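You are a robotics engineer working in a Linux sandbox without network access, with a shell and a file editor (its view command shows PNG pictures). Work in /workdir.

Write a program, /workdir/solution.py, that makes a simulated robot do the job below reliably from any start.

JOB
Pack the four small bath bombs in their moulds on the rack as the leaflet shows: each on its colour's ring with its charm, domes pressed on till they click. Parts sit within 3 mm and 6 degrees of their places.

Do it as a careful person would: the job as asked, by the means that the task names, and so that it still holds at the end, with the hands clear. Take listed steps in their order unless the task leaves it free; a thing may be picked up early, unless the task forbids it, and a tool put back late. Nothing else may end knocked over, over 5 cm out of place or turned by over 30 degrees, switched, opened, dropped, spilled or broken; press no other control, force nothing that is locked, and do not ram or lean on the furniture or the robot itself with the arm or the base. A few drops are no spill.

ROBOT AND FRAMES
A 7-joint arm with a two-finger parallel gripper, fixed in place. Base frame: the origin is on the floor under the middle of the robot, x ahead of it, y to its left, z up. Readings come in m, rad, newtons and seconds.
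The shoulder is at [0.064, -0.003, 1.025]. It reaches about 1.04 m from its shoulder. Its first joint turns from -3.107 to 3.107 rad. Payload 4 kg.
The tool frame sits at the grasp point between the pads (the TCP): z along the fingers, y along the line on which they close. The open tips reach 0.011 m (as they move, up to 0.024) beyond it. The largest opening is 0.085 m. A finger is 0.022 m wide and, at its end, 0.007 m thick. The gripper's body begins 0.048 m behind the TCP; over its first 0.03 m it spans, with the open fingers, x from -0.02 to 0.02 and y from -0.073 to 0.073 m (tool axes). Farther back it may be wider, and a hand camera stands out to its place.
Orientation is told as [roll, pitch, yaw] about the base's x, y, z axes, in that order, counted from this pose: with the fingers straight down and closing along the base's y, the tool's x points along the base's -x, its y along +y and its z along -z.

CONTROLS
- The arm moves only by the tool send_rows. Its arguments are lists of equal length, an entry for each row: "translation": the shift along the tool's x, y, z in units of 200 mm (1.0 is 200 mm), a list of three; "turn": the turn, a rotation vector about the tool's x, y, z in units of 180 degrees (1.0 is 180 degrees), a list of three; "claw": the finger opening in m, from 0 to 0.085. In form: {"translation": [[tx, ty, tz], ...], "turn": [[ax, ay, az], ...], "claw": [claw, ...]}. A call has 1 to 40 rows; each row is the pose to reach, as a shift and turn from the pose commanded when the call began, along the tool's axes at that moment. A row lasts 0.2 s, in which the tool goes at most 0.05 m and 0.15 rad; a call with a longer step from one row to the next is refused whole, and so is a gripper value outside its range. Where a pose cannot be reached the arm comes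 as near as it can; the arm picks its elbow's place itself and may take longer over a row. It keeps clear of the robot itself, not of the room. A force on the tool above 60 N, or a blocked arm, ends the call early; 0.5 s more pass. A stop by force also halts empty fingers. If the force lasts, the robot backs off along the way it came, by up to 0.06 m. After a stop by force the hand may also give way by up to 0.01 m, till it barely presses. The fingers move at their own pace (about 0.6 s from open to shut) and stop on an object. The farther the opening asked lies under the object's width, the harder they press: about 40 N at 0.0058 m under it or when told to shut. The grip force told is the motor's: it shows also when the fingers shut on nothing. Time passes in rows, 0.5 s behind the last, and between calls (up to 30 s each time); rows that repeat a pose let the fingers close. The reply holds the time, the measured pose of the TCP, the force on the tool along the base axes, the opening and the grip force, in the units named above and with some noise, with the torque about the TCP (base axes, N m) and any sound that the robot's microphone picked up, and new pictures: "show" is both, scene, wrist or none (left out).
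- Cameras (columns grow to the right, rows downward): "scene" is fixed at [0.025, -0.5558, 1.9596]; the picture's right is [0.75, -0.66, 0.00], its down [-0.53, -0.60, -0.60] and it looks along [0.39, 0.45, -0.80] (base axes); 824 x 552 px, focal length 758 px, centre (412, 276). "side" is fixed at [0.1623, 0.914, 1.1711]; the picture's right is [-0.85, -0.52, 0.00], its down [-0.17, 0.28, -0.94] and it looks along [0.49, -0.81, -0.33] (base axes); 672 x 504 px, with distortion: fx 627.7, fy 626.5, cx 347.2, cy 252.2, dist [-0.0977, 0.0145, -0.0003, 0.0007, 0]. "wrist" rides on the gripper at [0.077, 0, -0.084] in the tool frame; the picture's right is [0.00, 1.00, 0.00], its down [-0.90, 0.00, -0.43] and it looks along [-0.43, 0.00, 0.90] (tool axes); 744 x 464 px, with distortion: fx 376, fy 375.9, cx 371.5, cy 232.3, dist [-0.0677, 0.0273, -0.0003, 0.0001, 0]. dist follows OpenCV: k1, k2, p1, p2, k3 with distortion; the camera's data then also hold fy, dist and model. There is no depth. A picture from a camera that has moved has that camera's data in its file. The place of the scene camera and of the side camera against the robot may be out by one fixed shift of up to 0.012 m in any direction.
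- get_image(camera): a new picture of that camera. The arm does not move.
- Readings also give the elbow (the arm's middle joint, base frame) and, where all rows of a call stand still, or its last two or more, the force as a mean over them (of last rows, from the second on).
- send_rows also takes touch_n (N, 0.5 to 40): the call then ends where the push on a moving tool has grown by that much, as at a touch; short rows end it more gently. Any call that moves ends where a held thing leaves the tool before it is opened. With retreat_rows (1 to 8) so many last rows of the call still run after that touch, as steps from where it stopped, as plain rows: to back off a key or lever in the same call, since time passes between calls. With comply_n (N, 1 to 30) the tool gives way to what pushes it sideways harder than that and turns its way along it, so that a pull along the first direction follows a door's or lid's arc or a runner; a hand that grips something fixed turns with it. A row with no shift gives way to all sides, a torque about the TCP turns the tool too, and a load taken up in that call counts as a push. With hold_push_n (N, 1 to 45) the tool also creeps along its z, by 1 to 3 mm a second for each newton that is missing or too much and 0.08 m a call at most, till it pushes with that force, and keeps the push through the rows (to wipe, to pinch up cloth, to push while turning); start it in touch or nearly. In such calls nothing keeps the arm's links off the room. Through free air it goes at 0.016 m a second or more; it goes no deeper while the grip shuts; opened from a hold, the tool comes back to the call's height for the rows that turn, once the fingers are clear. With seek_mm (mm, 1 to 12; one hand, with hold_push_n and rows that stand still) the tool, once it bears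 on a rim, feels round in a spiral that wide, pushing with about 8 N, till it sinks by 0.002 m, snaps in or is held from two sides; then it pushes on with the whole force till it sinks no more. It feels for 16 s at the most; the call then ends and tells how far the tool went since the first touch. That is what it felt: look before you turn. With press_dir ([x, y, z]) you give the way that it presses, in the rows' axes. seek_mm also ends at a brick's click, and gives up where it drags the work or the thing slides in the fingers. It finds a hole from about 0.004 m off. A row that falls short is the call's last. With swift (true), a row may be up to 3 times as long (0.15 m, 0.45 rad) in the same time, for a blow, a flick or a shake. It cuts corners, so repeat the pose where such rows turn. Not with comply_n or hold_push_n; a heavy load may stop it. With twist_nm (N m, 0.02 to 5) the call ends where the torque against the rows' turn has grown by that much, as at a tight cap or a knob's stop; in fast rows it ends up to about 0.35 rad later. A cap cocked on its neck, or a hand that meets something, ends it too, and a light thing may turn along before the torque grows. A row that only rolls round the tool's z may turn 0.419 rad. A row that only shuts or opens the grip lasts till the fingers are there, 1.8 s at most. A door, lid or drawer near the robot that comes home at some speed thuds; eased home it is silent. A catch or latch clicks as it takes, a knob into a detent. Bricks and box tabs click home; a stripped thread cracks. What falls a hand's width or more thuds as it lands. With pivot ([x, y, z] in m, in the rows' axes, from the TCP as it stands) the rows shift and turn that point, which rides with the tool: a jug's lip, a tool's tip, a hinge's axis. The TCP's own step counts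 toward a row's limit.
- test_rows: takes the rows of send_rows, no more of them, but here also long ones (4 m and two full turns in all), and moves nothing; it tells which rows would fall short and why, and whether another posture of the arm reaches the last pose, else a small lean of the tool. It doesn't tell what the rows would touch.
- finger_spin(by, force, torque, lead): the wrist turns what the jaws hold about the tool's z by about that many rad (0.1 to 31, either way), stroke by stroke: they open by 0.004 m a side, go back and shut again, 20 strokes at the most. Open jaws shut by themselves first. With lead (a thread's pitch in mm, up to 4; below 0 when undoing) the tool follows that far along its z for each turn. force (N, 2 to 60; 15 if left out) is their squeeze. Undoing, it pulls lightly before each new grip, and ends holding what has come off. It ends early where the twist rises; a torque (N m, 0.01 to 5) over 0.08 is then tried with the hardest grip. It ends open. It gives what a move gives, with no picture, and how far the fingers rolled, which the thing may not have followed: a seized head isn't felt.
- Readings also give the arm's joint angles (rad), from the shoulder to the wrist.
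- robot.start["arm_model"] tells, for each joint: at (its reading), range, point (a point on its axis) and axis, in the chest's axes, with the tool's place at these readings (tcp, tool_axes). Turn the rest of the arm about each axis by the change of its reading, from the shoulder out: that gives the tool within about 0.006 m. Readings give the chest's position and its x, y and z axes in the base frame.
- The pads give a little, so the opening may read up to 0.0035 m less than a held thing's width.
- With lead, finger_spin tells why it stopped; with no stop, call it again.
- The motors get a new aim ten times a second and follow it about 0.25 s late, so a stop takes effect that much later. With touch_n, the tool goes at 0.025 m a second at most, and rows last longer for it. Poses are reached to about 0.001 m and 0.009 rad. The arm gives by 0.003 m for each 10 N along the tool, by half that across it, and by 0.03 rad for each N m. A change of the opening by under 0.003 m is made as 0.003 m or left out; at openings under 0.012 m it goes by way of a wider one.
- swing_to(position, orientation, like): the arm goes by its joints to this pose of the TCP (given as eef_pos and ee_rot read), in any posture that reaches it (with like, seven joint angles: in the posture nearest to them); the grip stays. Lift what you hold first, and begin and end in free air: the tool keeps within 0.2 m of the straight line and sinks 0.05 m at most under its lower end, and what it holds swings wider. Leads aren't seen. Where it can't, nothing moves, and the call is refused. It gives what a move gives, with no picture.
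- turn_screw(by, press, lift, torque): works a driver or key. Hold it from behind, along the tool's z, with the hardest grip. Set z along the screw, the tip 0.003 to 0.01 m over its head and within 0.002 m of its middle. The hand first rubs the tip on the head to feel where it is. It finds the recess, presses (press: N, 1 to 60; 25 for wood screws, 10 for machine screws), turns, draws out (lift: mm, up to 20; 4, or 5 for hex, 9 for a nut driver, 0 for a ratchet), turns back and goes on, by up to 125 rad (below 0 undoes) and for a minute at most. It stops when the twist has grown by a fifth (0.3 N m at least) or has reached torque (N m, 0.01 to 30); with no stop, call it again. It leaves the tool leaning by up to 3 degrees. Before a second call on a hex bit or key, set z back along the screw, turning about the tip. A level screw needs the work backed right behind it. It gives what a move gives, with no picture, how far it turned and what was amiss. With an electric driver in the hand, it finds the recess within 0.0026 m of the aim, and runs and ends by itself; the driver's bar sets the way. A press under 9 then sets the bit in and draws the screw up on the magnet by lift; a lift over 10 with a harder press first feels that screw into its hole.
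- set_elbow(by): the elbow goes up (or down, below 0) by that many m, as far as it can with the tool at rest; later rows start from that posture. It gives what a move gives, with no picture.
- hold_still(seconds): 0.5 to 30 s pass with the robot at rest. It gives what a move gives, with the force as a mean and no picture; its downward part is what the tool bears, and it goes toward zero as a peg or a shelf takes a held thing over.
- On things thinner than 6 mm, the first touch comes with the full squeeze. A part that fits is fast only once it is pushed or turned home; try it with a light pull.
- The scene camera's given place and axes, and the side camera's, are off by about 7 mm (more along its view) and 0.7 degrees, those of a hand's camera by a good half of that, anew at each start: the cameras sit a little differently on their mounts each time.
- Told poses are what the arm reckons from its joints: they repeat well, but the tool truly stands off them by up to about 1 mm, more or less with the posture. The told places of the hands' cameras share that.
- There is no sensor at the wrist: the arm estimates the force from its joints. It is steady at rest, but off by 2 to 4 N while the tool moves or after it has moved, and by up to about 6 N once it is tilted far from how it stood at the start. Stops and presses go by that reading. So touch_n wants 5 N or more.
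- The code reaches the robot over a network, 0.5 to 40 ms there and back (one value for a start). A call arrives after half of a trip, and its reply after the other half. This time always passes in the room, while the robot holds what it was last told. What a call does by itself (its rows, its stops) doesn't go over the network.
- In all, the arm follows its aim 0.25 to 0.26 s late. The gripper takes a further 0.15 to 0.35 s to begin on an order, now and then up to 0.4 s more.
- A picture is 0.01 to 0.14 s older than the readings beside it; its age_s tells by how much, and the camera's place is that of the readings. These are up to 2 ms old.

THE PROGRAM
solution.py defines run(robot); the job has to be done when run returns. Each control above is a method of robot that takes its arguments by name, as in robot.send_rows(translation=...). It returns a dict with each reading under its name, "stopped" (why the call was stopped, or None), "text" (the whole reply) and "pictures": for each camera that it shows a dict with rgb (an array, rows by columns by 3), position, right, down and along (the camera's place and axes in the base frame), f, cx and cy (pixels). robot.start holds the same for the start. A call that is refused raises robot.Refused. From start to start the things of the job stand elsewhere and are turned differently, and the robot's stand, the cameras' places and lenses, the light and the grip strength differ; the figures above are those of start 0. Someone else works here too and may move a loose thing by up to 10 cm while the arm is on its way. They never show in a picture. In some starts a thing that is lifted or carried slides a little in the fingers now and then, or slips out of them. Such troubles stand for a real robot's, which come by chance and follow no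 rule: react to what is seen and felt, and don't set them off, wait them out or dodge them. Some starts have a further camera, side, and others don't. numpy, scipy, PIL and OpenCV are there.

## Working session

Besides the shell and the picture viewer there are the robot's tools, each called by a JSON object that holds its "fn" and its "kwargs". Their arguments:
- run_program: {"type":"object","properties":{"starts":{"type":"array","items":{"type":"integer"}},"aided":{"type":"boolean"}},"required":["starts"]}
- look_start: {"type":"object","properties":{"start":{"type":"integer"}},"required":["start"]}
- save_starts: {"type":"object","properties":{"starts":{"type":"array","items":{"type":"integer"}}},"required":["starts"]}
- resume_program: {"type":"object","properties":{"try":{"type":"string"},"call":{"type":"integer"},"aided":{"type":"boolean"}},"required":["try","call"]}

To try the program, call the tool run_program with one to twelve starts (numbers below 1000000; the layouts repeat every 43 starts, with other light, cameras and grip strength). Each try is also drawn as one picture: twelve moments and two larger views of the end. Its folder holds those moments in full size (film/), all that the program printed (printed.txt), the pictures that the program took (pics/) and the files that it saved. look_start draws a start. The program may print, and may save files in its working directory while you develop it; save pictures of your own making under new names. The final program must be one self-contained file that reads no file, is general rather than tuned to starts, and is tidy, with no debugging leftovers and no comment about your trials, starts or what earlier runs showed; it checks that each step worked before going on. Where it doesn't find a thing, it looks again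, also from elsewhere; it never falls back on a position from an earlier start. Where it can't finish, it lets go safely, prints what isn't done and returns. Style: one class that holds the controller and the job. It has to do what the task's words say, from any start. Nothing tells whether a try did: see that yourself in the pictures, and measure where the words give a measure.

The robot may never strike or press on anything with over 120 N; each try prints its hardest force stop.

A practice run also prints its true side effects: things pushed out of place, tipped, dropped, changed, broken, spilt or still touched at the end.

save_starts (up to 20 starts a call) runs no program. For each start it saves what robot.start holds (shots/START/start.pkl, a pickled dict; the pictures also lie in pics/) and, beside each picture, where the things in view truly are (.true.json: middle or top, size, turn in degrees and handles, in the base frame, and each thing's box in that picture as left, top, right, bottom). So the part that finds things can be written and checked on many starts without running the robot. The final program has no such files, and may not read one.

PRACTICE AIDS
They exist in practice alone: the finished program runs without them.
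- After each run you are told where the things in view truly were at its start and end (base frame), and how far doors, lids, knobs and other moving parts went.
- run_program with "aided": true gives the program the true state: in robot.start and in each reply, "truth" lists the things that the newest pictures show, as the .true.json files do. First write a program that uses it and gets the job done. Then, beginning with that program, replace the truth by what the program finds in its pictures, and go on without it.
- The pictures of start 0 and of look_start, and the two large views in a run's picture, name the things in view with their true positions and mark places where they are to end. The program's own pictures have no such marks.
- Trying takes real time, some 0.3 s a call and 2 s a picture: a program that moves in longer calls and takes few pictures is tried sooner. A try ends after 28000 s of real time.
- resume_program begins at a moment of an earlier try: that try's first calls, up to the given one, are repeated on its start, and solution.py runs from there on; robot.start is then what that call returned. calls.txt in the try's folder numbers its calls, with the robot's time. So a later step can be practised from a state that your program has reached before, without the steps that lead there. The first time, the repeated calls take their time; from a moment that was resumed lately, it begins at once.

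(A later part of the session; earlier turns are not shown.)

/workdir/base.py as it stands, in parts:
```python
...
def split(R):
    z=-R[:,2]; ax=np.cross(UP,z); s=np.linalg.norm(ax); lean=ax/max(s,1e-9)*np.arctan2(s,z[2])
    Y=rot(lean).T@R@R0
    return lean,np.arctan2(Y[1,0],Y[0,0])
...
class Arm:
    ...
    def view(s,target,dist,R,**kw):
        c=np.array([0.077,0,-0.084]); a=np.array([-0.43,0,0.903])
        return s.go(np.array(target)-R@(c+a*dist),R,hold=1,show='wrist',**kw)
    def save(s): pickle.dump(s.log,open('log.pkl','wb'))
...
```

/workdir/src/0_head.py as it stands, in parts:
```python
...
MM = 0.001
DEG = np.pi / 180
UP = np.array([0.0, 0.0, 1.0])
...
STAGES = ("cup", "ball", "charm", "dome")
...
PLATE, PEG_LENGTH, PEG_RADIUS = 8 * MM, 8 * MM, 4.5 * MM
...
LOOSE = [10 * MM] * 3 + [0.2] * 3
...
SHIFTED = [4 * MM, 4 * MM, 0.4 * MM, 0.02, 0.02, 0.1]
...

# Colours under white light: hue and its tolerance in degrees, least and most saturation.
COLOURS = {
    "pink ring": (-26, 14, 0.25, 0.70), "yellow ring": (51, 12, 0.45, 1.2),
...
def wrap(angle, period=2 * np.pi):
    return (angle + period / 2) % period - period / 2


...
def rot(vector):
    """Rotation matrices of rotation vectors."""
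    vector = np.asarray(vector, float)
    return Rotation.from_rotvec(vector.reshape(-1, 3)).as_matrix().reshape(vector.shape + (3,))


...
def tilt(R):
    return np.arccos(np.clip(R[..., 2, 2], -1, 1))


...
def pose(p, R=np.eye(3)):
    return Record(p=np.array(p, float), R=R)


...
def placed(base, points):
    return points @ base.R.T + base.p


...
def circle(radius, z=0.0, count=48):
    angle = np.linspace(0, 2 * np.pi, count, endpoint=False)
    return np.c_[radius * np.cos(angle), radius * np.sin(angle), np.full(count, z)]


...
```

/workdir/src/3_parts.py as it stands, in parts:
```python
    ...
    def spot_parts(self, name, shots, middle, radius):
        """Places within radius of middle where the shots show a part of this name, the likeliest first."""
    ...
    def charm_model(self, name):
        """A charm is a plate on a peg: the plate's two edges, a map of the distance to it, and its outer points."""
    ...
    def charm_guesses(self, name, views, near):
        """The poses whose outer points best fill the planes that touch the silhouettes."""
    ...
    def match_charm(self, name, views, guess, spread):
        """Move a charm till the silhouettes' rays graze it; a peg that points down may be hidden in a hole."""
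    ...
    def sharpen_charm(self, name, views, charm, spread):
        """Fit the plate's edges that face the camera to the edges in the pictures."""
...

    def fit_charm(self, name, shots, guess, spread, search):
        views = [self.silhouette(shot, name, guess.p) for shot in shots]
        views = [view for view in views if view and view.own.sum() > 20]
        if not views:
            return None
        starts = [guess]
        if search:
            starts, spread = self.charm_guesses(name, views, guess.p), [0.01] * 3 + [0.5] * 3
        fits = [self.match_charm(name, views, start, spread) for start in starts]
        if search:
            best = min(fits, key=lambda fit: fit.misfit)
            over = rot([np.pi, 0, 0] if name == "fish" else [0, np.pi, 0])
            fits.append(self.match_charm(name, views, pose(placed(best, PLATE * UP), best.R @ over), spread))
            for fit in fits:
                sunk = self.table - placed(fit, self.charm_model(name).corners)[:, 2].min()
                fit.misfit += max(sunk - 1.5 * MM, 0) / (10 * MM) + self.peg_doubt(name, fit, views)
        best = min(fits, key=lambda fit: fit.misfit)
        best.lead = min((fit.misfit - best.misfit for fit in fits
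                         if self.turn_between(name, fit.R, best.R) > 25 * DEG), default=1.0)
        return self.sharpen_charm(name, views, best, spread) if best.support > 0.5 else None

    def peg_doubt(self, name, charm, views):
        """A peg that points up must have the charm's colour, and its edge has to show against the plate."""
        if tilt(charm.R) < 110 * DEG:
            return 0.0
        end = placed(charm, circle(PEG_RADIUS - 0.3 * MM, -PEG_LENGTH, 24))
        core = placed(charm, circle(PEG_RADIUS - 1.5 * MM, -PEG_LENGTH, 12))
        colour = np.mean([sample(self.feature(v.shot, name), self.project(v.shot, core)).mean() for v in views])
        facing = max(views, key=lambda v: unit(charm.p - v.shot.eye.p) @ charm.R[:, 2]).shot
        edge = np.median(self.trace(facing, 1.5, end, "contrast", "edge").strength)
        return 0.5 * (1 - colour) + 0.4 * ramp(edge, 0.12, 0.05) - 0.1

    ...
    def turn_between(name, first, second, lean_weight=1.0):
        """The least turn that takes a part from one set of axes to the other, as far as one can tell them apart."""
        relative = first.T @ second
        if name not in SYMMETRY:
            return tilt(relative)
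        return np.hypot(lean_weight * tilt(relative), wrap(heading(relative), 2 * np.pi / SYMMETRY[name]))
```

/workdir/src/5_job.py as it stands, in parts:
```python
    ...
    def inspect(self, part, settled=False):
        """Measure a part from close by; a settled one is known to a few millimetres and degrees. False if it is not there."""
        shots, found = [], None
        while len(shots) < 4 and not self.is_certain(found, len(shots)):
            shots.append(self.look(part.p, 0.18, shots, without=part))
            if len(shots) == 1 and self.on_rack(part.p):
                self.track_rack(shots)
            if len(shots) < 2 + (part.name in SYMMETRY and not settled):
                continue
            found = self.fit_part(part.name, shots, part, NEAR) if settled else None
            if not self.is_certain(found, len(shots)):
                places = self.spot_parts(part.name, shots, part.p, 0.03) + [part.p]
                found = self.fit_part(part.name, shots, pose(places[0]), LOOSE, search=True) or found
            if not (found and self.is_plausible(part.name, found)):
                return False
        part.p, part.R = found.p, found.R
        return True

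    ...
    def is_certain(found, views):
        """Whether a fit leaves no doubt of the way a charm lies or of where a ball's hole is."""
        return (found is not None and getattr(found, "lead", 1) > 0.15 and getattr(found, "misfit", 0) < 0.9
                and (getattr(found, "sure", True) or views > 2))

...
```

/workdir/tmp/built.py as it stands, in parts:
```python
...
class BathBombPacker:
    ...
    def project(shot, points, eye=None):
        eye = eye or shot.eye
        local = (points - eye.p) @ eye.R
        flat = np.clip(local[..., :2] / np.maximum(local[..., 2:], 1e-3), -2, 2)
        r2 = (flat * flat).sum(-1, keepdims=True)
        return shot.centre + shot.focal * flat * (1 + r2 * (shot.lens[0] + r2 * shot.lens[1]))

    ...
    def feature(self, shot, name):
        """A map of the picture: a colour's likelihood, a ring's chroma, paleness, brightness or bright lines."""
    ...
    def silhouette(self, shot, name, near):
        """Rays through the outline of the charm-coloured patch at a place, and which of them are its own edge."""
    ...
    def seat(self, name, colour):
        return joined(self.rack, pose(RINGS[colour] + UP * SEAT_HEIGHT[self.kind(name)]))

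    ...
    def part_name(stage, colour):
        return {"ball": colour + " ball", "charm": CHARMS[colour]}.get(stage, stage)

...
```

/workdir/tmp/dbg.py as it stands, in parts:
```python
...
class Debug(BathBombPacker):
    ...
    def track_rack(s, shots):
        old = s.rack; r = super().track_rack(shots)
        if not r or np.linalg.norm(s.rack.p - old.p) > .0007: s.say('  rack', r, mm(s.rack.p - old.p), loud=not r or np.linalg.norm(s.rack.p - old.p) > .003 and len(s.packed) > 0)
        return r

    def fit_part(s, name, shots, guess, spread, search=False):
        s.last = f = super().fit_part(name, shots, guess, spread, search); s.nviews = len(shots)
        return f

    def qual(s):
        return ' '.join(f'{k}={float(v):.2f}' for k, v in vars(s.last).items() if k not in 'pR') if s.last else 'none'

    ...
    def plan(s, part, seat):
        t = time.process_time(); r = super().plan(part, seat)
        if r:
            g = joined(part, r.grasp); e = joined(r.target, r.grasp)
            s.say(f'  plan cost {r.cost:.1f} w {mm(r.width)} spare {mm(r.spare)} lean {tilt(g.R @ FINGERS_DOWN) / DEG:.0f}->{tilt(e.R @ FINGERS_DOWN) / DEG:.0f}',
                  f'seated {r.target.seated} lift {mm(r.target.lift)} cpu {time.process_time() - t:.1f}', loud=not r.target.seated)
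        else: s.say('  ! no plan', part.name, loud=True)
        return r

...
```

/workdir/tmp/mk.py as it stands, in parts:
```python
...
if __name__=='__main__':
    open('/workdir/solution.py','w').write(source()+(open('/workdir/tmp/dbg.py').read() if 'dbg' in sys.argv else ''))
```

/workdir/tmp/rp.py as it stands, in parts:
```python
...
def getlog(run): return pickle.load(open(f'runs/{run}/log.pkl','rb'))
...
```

```bash
cd /workdir && python - <<'E'
from tmp.t11 import *
b,S=at('016_start18',[169,170,171,172,15,16])
ims=[]
for s in S[:4]:
    p=np.array([.686,-.0106,.806]); u,v=b.project(s,p).astype(int); k=4
    im=cv2.resize(np.pad(s.raw,((60,60),(60,60),(0,0)))[v:v+120,u:u+120],None,fx=k,fy=k,interpolation=cv2.INTER_CUBIC)
    w=b.silhouette(s,'heart',p)
    if w is not None:
        for q,o in zip(w.pixels,w.own): cv2.circle(im,tuple(((q-[u-60,v-60]+.5)*k).astype(int)),2,(0,255,0) if o else (0,0,255),-1)
    lk=cv2.resize(np.pad(b.feature(s,'heart'),60)[v:v+120,u:u+120],None,fx=k,fy=k)
    ims.append(np.vstack([im,(np.dstack([lk]*3)*255).astype(np.uint8)]))
top=np.hstack(ims)
b2,(s2,)=at('016_start17',[148])
bot=np.hstack([cv2.resize(x,(640,400),interpolation=cv2.INTER_AREA) for x in (S[4].raw,S[5].raw,s2.raw)])
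Image.fromarray(np.vstack([top,bot])).save('tmp/a.png')
E
```

```text
(no output)
```

View /workdir/tmp/a.png

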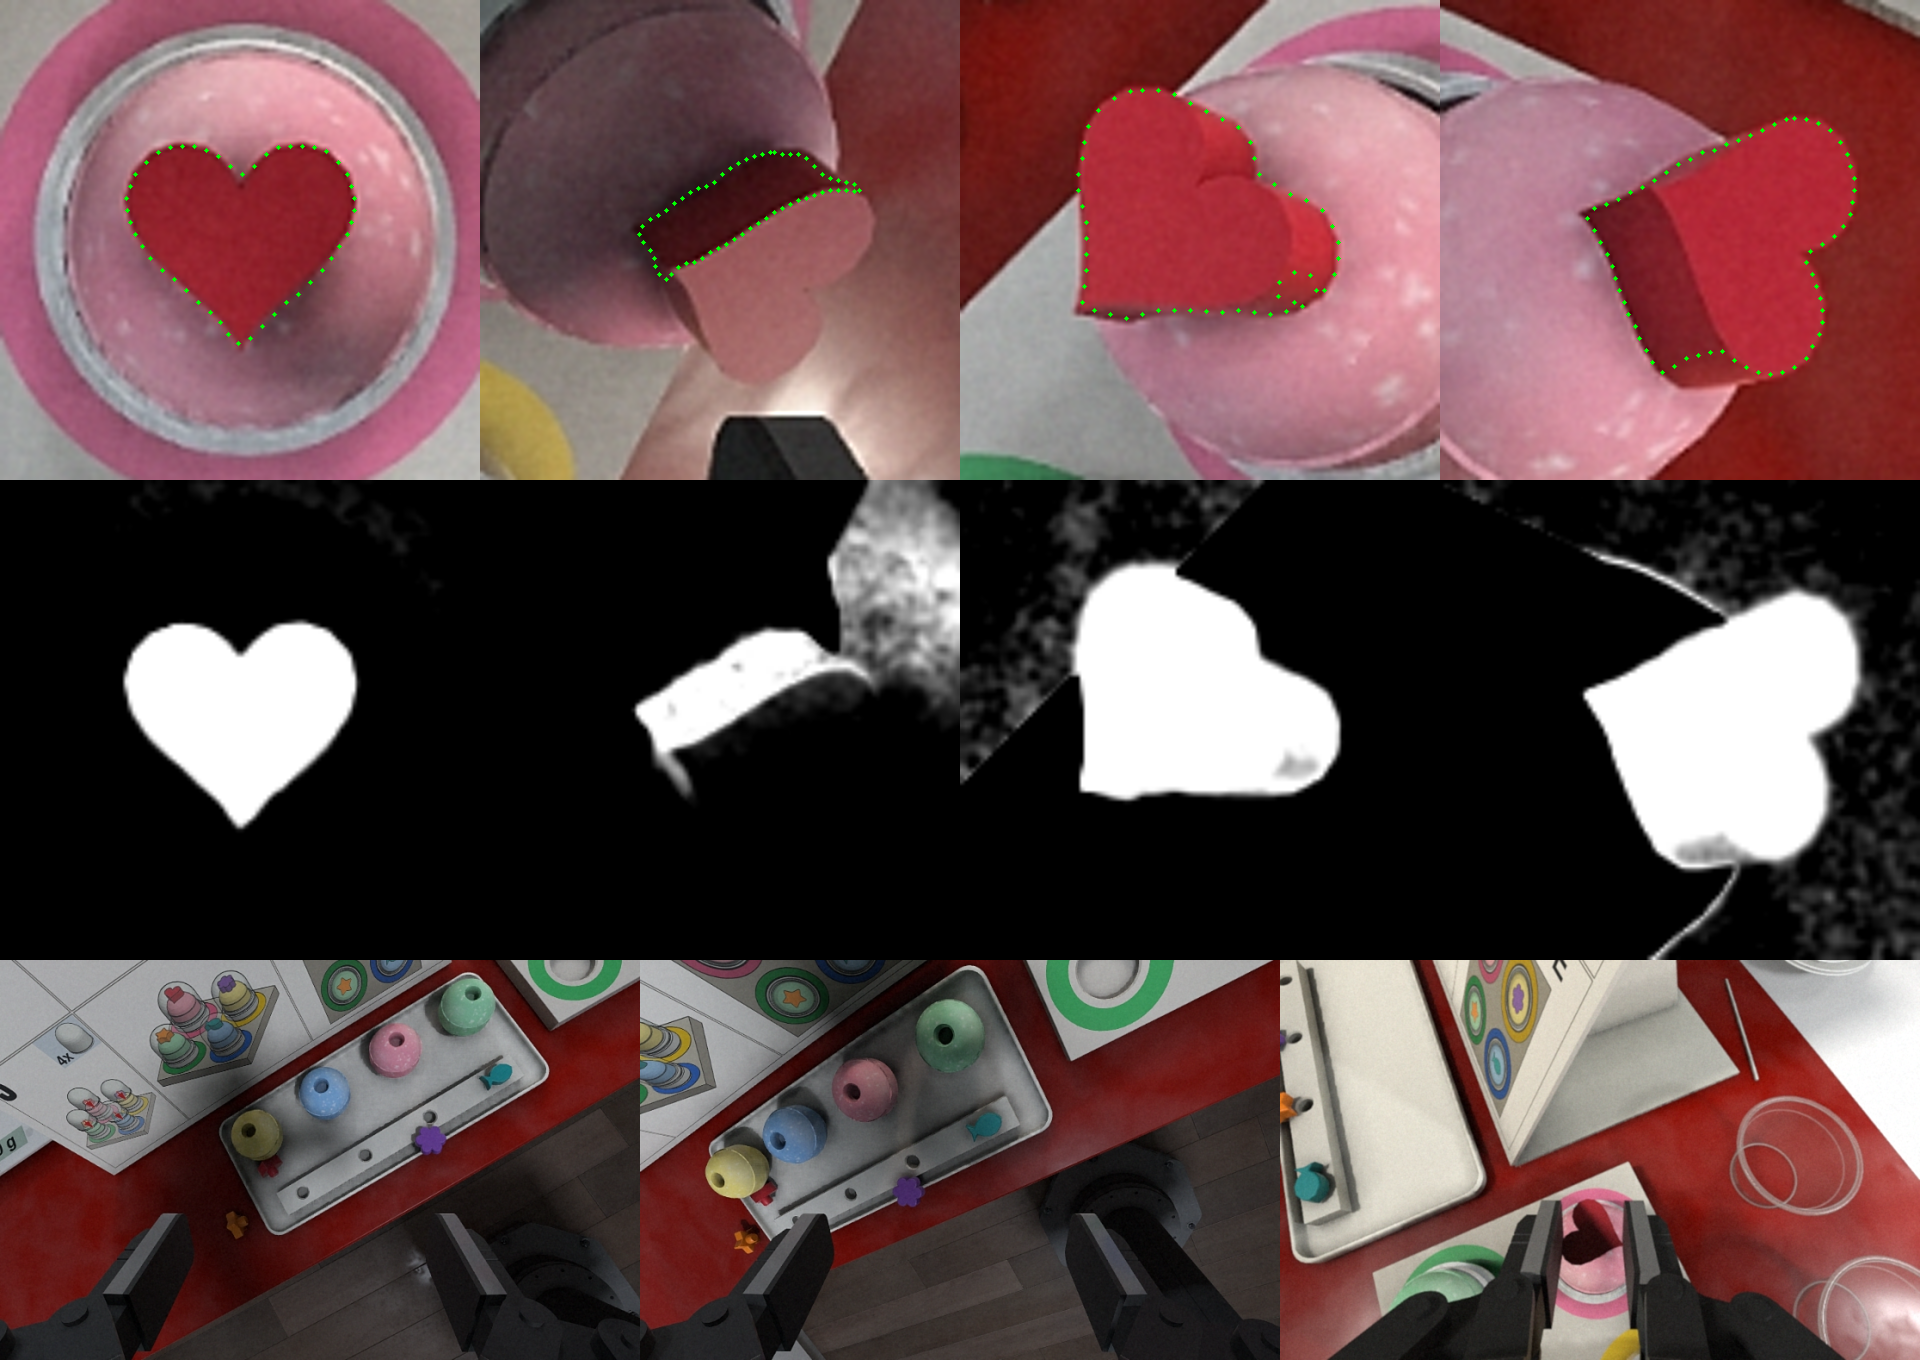

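```bash
cd /workdir && python - <<'E'
s=open('src/3_parts.py').read()
a=s.index('    def fit_charm(self'); b=s.index('    def peg_doubt(')
s=s[:a]+'''    def best_match(self, name, views, guess, spread, search):
        """The charm's pose that fits these silhouettes best, with its lead over any pose that lies otherwise."""
        starts = [guess] + (self.charm_guesses(name, views, guess.p) if search else [])
        fits = [self.match_charm(name, views, start, spread) for start in starts]
        if search:
            best = min(fits, key=lambda fit: fit.misfit)
            over = rot([np.pi, 0, 0] if name == "fish" else [0, np.pi, 0])
            fits.append(self.match_charm(name, views, pose(placed(best, PLATE * UP), best.R @ over), spread))
            for fit in fits:
                sunk = self.table - placed(fit, self.charm_model(name).corners)[:, 2].min()
                fit.misfit += max(sunk - 1.5 * MM, 0) / (10 * MM) + self.peg_doubt(name, fit, views)
        best = min(fits, key=lambda fit: fit.misfit)
        best.views = views
        best.lead = min((fit.misfit - best.misfit for fit in fits
                         if self.turn_between(name, fit.R, best.R) > 25 * DEG), default=1.0)
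        return best

    def fit_charm(self, name, shots, guess, spread, search):
        """Glare or a like colour behind it can spoil a silhouette, so a poor fit is tried without each in turn."""
        views = [self.silhouette(shot, name, guess.p) for shot in shots]
        views = [view for view in views if view and view.own.sum() > 20]
        if not views:
            return None
        spread = [0.01] * 3 + [0.5] * 3 if search else spread
        best = self.best_match(name, views, guess, spread, search)
        while best.misfit > POOR_FIT and len(best.views) > 2:
            fewer = min((self.best_match(name, [view for view in best.views if view is not odd], guess, spread, search)
                         for odd in best.views), key=lambda fit: fit.misfit)
            if fewer.misfit > 0.7 * best.misfit:
                break
            best = fewer
        return self.sharpen_charm(name, best.views, best, spread) if best.support > 0.5 else None

'''+s[b:]
open('src/3_parts.py','w').write(s)
from tmp.ed import sub
sub('src/0_head.py','''
# Colours under white''','''POOR_FIT = 0.9

# Colours under white''')
sub('src/5_job.py','getattr(found, "misfit", 0) < 0.9','getattr(found, "misfit", 0) < POOR_FIT',
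 '''self.fit_part(part.name, shots, pose(places[0]), LOOSE, search=True) or found''','''self.fit_part(part.name, shots, pose(places[0], part.R), LOOSE, search=True) or found''')
sub('tmp/dbg.py',"if k not in 'pR')","if k not in ('p','R','views'))")
E
cat > tmp/ti.py <<'E'
# re-run the fits of every inspect in aided runs
from tmp.t11 import *
import re,sys,glob
from multiprocessing import Pool
def jobs(runs,pat):
    for run in runs:
        L=getlog(run); P=[i for i,(n,_,r) in enumerate(L) if 'wrist' in (r.get('pictures') or {})]
        for l in open(f'runs/{run}/printed.txt'):
            m=re.match(r'\s*(\d+)\s+\d+\s+inspect (\w+) (\d) ([a-z ]+) (\[[^\]]*\]) (\S+).*err (\[[^\]]*\])',l)
            if m and re.search(pat,m[4]) and np.abs(eval(m[7])).max()<12:
                k=int(m[1]); yield run,[i for i in P if i<=k][-int(m[3]):],m[4],np.array(eval(m[5]))/1e3,m[6],m[2]
def one(j):
    run,ks,name,p,t0,ok=j; b,S=at(run,ks); t=time.process_time()
    T=[x for x in S[-1].truth+S[0].truth if all(w in x['name'].split() for w in name.split()) and 'large' not in x['name']]; x=min(T,key=lambda x:np.linalg.norm(x['centre']-p))
    pl=b.spot_parts(name,S,p,.03)+[p]; f=b.fit_part(name,S,pose(pl[0]),LOOSE,search=True)
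    if f is None: return f'BAD {run} {ks} {name} none (was {ok} {t0}) true t{x["tilt"]}'
    e=(f.p-x['centre'])*1e3; dt=tilt(f.R)/DEG-x['tilt']
    bad=np.linalg.norm(e)>3.5 or abs(dt)>6 or not b.is_certain(f,len(S))
    return f"{'BAD' if bad else 'ok '} {run} {ks} {name} e{e.round(1)} t{tilt(f.R)/DEG:.1f}/{x['tilt']} was {ok} {t0} "+' '.join(f'{k}={float(v):.2f}' for k,v in vars(f).items() if k not in('p','R','views'))+f" n{len(getattr(f,'views',S))} {time.process_time()-t:.1f}s"
if __name__=='__main__':
    runs=[r.split('/')[-1] for g in sys.argv[2:] for r in sorted(glob.glob('runs/'+g))]
    with Pool(6) as P: R=P.map(one,list(jobs(runs,sys.argv[1])),1)
    print('\n'.join(r for r in R if r.startswith('BAD'))); print(len(R),'fits')
E
nproc; time python -m tmp.ti 'heart|star|fish|flower' '015_*' '016_*'
```

```text
2
BAD 015_start2 [192, 193, 194, 195] heart e[ 1.1 -1.5 -0.4] t10.3/12 was True t10.2 misfit=0.94 support=0.81 lead=0.43 n4 1.7s
BAD 015_start5 [150, 151, 152] heart e[-1.  -1.4 -0.9] t169.6/180 was True t169.7 misfit=0.32 support=0.96 lead=0.19 n1 0.2s
BAD 015_start5 [174, 175, 176] heart e[-2.2 -0.2  1.8] t167.3/180 was True t167.3 misfit=0.55 support=1.00 lead=0.11 n1 0.2s
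BAD 015_start5 [188, 189, 190] heart e[-2.1  0.2  0.4] t177.1/180 was True t177.1 misfit=0.61 support=0.87 lead=0.09 n2 0.2s
BAD 015_start5 [219, 220, 221] heart e[-2.   1.3 -0.2] t167.6/180 was True t167.5 misfit=0.42 support=1.00 lead=0.13 n1 0.2s
BAD 015_start5 [225, 226, 227, 228] heart e[-1.5  0.1  0.2] t172.2/180 was True t161.3 misfit=0.74 support=0.88 lead=0.35 n2 0.9s
BAD 016_start13 [141, 142, 143] heart e[-1.  -0.9  2.4] t173.5/180 was True t177.8 misfit=0.46 support=0.97 lead=0.35 n2 0.3s
BAD 016_start13 [152, 153, 154, 155] heart e[-0.  -0.1  0.6] t88.1/90 was True t88.3 misfit=0.98 support=0.79 lead=0.47 n4 1.7s
BAD 016_start17 [239, 240] fish e[ 0.6  0.9 -1.5] t3.1/0 was True t2.3 misfit=0.36 support=0.98 lead=0.10 n2 0.3s
BAD 016_start18 [169, 170, 171, 172] heart e[ 1.5  0.4 -0.1] t1.7/0 was True t177.5 misfit=1.14 support=0.75 lead=0.28 n4 1.6s
BAD 016_start5 [146, 147, 148] heart e[-2.2  1.4  4.5] t176.2/180 was True t176.1 misfit=0.25 support=0.96 lead=0.18 n1 0.2s
BAD 016_start5 [166, 167, 168] heart e[-0.1  1.  -0.1] t87.1/90 was True t87.1 misfit=0.93 support=0.79 lead=0.29 n3 0.9s
BAD 016_start5 [179, 180] heart e[ 1.  -0.4 -1. ] t2.1/0 was True t2.3 misfit=0.33 support=0.99 lead=0.12 n2 0.3s
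BAD 016_start5 [181, 182, 183] fish e[-0.7 -0.2 -1.5] t9.0/10 was True t9.3 misfit=0.63 support=0.90 lead=0.14 n3 0.4s
125 fits
real	0m28.189s
user	0m52.264s
sys	0m2.712s
```

```bash
cd /workdir && cat > tmp/th.py <<'E'
from tmp.t11 import *
def show(cases,name='heart',k=3,W=50):
    rows=[]
    for run,ks in cases:
        b,S=at(run,ks); ims=[]
        for s in S:
            p=np.array([t['centre'] for t in s.truth+S[0].truth+S[-1].truth if name in t['name']][0]); u,v=b.project(s,p).astype(int)
            crop=lambda a: cv2.resize(np.pad(a,((W,W),(W,W))+((0,0),)*(a.ndim-2))[v:v+2*W,u:u+2*W],None,fx=k,fy=k,interpolation=cv2.INTER_CUBIC)
            im=crop(s.raw); im=(255*(im/255.)**.7).astype(np.uint8); w=b.silhouette(s,name,p)
            if w is not None:
                for q,o in zip(w.pixels,w.own): cv2.circle(im,tuple(((q-[u-W,v-W]+.5)*k).astype(int)),1,(0,255,0) if o else (0,0,255),-1)
            h=wrap(b.feature(s,'hsv')[...,0],360); hh=np.clip((crop(h)+20)/30*255,0,255).astype(np.uint8)
            ims.append(np.hstack([im,cv2.applyColorMap(hh,cv2.COLORMAP_TURBO)[...,::-1]]))
        rows.append(np.hstack(ims))
    Image.fromarray(np.vstack(rows)).save('tmp/a.png')
if __name__=='__main__':
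    show([('016_start5',[146,147,148]),('015_start5',[174,175,176]),('015_start5',[219,220,221]),('016_start13',[141,142,143])])
E
python -m tmp.th
```

```text
(no output)
```

View /workdir/tmp/a.png

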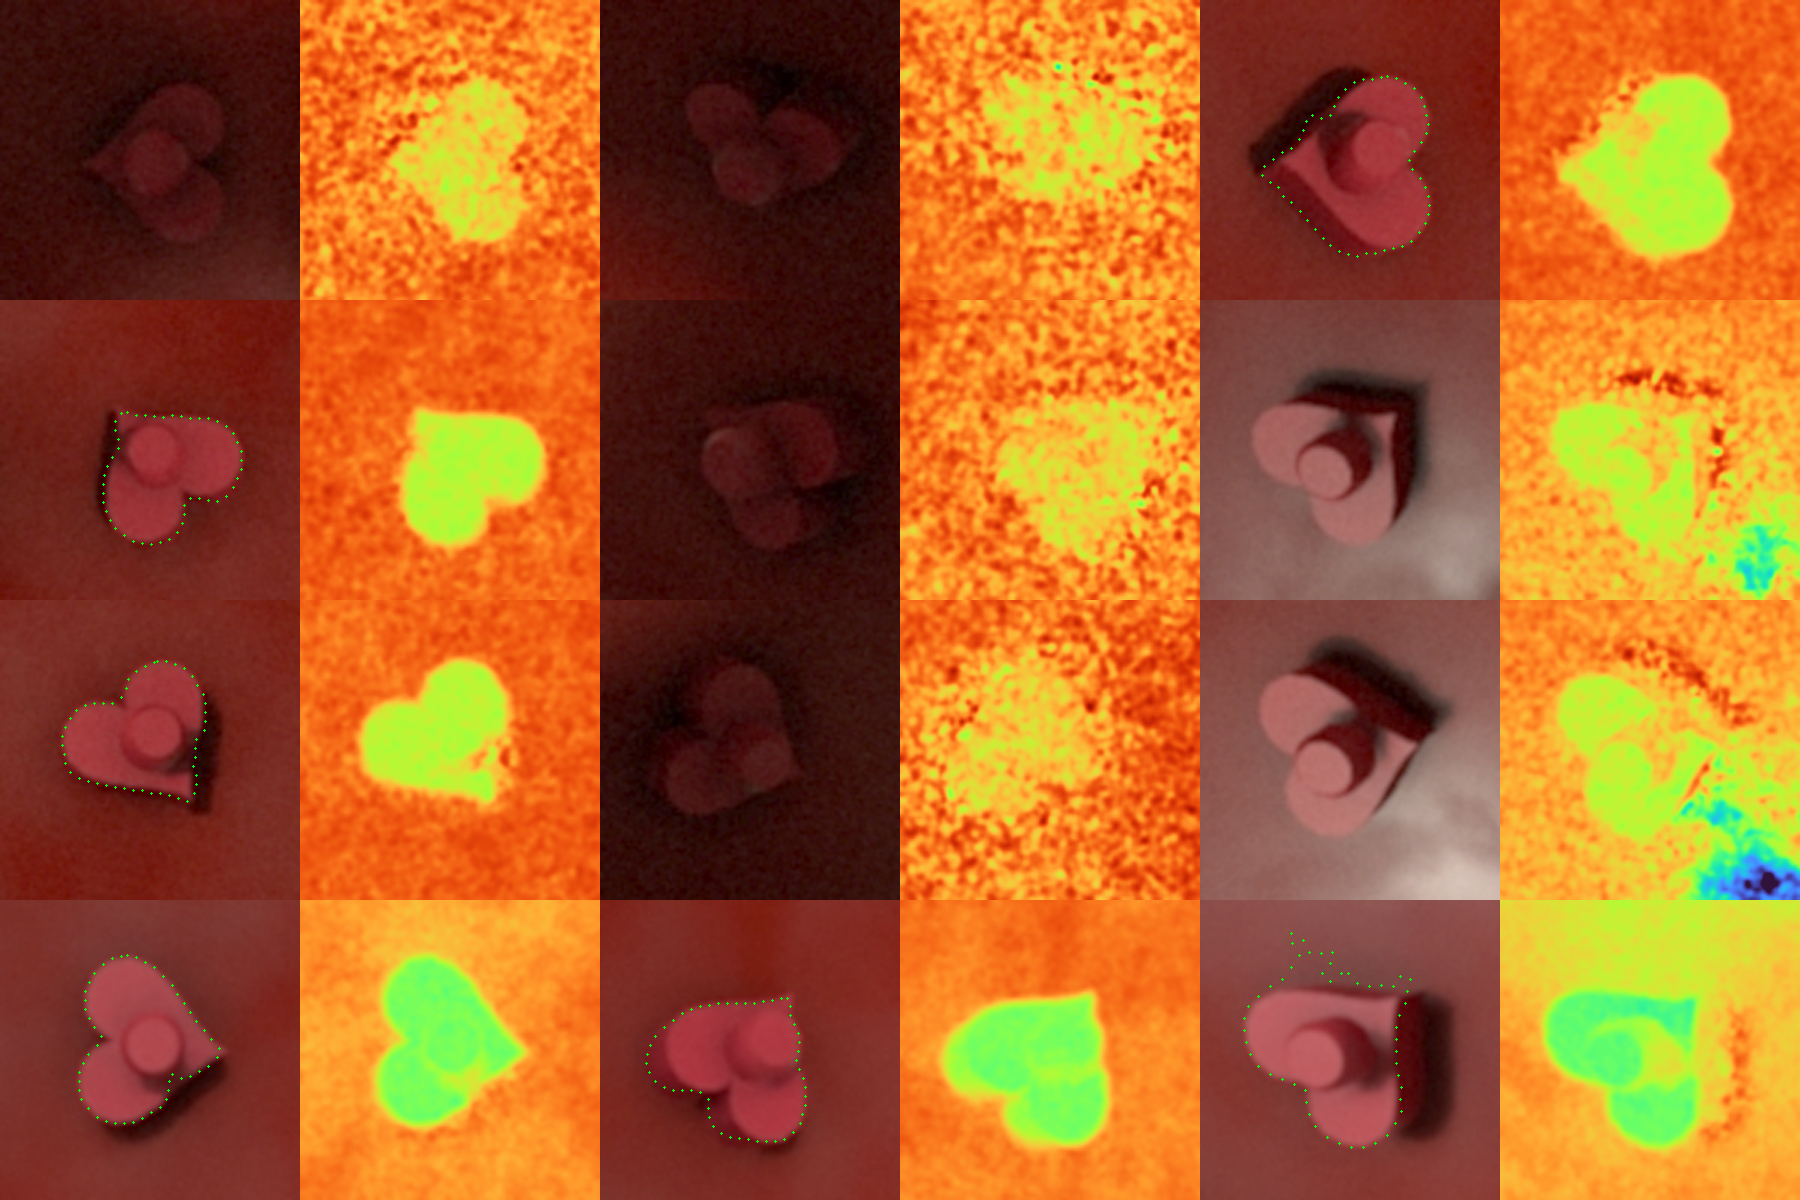

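```bash
cd /workdir && cat > tmp/tj.py <<'E'
# jumps of things that the hand was not holding
from tmp.rp import *
import glob,sys,re
for run in [r.split('/')[-1] for g in sys.argv[1:] for r in sorted(glob.glob('runs/'+g))]:
    L=getlog(run); last={}; held=False; lastk={}; out=[]
    grip=[r.get('grasp_force',0)>5 and r.get('width',0)>.005 for _,_,r in L]
    for k,(n,kw,r) in enumerate(L):
        if 'left the tool' in str(r.get('stopped')): out.append(f'  {k} SLIP z={r["eef_pos"][2]:.3f} w={L[k-1][2]["width"]:.3f}')
        T=r.get('truth') or []
        names=[t['name'] for t in T]
        for t in T:
            key=t['name']; c=np.array(t['centre'])
            if key in('mould cup','mould dome'):
                continue
            if key in last and np.linalg.norm(c-last[key])>.004:
                near=any(grip[j] and min(np.linalg.norm(L[j][2]['eef_pos']-c),np.linalg.norm(L[j][2]['eef_pos']-last[key]))<.045 for j in range(lastk[key],k+1))
                if not near: out.append(f"  {lastk[key]}-{k} {key} {((c-last[key])*1e3).round()} t{t['tilt']} tool-dist {np.linalg.norm(r['eef_pos']-c):.2f} held {grip[k]}")
            last[key]=c; lastk[key]=k
        for key in('mould cup','mould dome'):
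            C=np.array([t['centre'] for t in T if t['name']==key])
            if len(C):
                old=last.get(key,np.zeros((0,3)))
                for c in C:
                    if len(old)>=3 and np.linalg.norm(old-c,axis=1).min()>.004 and c[2]<.775 and not any(grip[j] and np.linalg.norm(L[j][2]['eef_pos']-c)<.06 for j in range(max(k-6,0),k+1)) and k>16:
                        out.append(f"  {k} {key} at {c} tool-dist {np.linalg.norm(r['eef_pos']-c):.2f} held {grip[k]}")
                last[key]=np.vstack([old,C])
    print(run); print('\n'.join(out[:6]))
E
python -m tmp.tj '014_*' '015_*' '016_*'
```

```text
014_start3
  226-227 small yellow bath ball [ 4. 10.  3.] t22 tool-dist 0.08 held False
  226-227 purple flower charm [ 8. 18.  1.] t22 tool-dist 0.06 held False
  227 mould cup at [0.635 0.063 0.77 ] tool-dist 0.09 held False
  239-240 small yellow bath ball [ 8. -3.  1.] t26 tool-dist 0.06 held True
  240 mould dome at [0.723 0.139 0.767] tool-dist 0.14 held True
  240-241 small yellow bath ball [-10.  -8.  -4.] t0 tool-dist 0.08 held True
014_start38
  8-9 mould rack [-79.  21.   0.] t0 tool-dist 0.10 held False
015_start2

015_start3

015_start38

015_start5
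  33 mould cup at [ 0.511 -0.126  0.758] tool-dist 0.07 held False
016_start1
  8-9 mould rack [-29.   9.   0.] t0 tool-dist 0.07 held False
016_start13

016_start17
  168-169 red heart charm [-119.  -68.  -15.] t44 tool-dist 1.19 held False
016_start18

016_start42

016_start5
  150-151 red heart charm [7. 6. 0.] t180 tool-dist 0.03 held False
```

```bash
cd /workdir && cat > tmp/tu.py <<'E'
# does the hover shot show the part beneath?
from tmp.t11 import *
import re,sys,glob,collections
st=collections.defaultdict(list); bad=[]
for run in [r.split('/')[-1] for g in sys.argv[1:] for r in sorted(glob.glob('runs/'+g))]:
    seated=False
    for l in open(f'runs/{run}/printed.txt'):
        if l.startswith('EVENTS'): break
        if 'BRING' in l: stage,col=l.split()[-2:]
        if 'plan cost' in l: seated='seated True' in l
        if 'in hand' in l and seated and stage!='cup':
            k=int(l.split()[0]); b,(s,)=at(run,[k]); b.tool=None
            if not b.track_rack([s]): st[stage].append(-1); continue
            n=b.part_name(STAGES[STAGES.index(stage)-1],col); seat=b.seat(n,col)
            f=b.fit_part(n,[s],seat,SHIFTED); ok=f is not None and np.linalg.norm(f.p-seat.p)<.0035
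            st[stage].append(int(ok))
            if not ok: bad.append((run,k,n,f and (np.round((f.p-seat.p)*1e3,1))))
for k,v in st.items(): print(k,collections.Counter(v))
print(bad[:40])
E
python -m tmp.tu '015_*' '016_*'
```

```text
ball Counter({1: 23, 0: 19})
charm Counter({1: 37, -1: 11, 0: 4})
dome Counter({0: 18, 1: 10, -1: 2})
[('015_start2', 74, 'cup', None), ('015_start2', 122, 'cup', None), ('015_start2', 150, 'green ball', None), ('015_start3', 88, 'cup', None), ('015_start3', 128, 'cup', None), ('015_start3', 145, 'yellow ball', None), ('015_start3', 212, 'flower', None), ('015_start3', 231, 'heart', None), ('015_start3', 251, 'fish', None), ('015_start3', 255, 'fish', None), ('015_start3', 272, 'star', None), ('015_start38', 102, 'cup', None), ('015_start38', 114, 'cup', None), ('015_start38', 186, 'heart', None), ('015_start38', 206, 'flower', None), ('015_start5', 85, 'cup', None), ('015_start5', 125, 'cup', None), ('016_start1', 103, 'cup', None), ('016_start1', 117, 'cup', None), ('016_start1', 206, 'heart', None), ('016_start1', 246, 'star', None), ('016_start1', 264, 'fish', None), ('016_start13', 78, 'cup', None), ('016_start13', 104, 'cup', None), ('016_start13', 118, 'cup', None), ('016_start13', 215, 'heart', None), ('016_start13', 260, 'star', None), ('016_start17', 113, 'cup', None), ('016_start17', 125, 'cup', None), ('016_start18', 102, 'cup', None), ('016_start18', 114, 'cup', None), ('016_start18', 261, 'heart', None), ('016_start18', 298, 'star', None), ('016_start42', 145, 'yellow ball', None), ('016_start42', 190, 'heart', None), ('016_start42', 208, 'flower', None), ('016_start5', 102, 'cup', None), ('016_start5', 114, 'cup', None), ('016_start5', 173, 'pink ball', None), ('016_start5', 233, 'heart', None)]
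```

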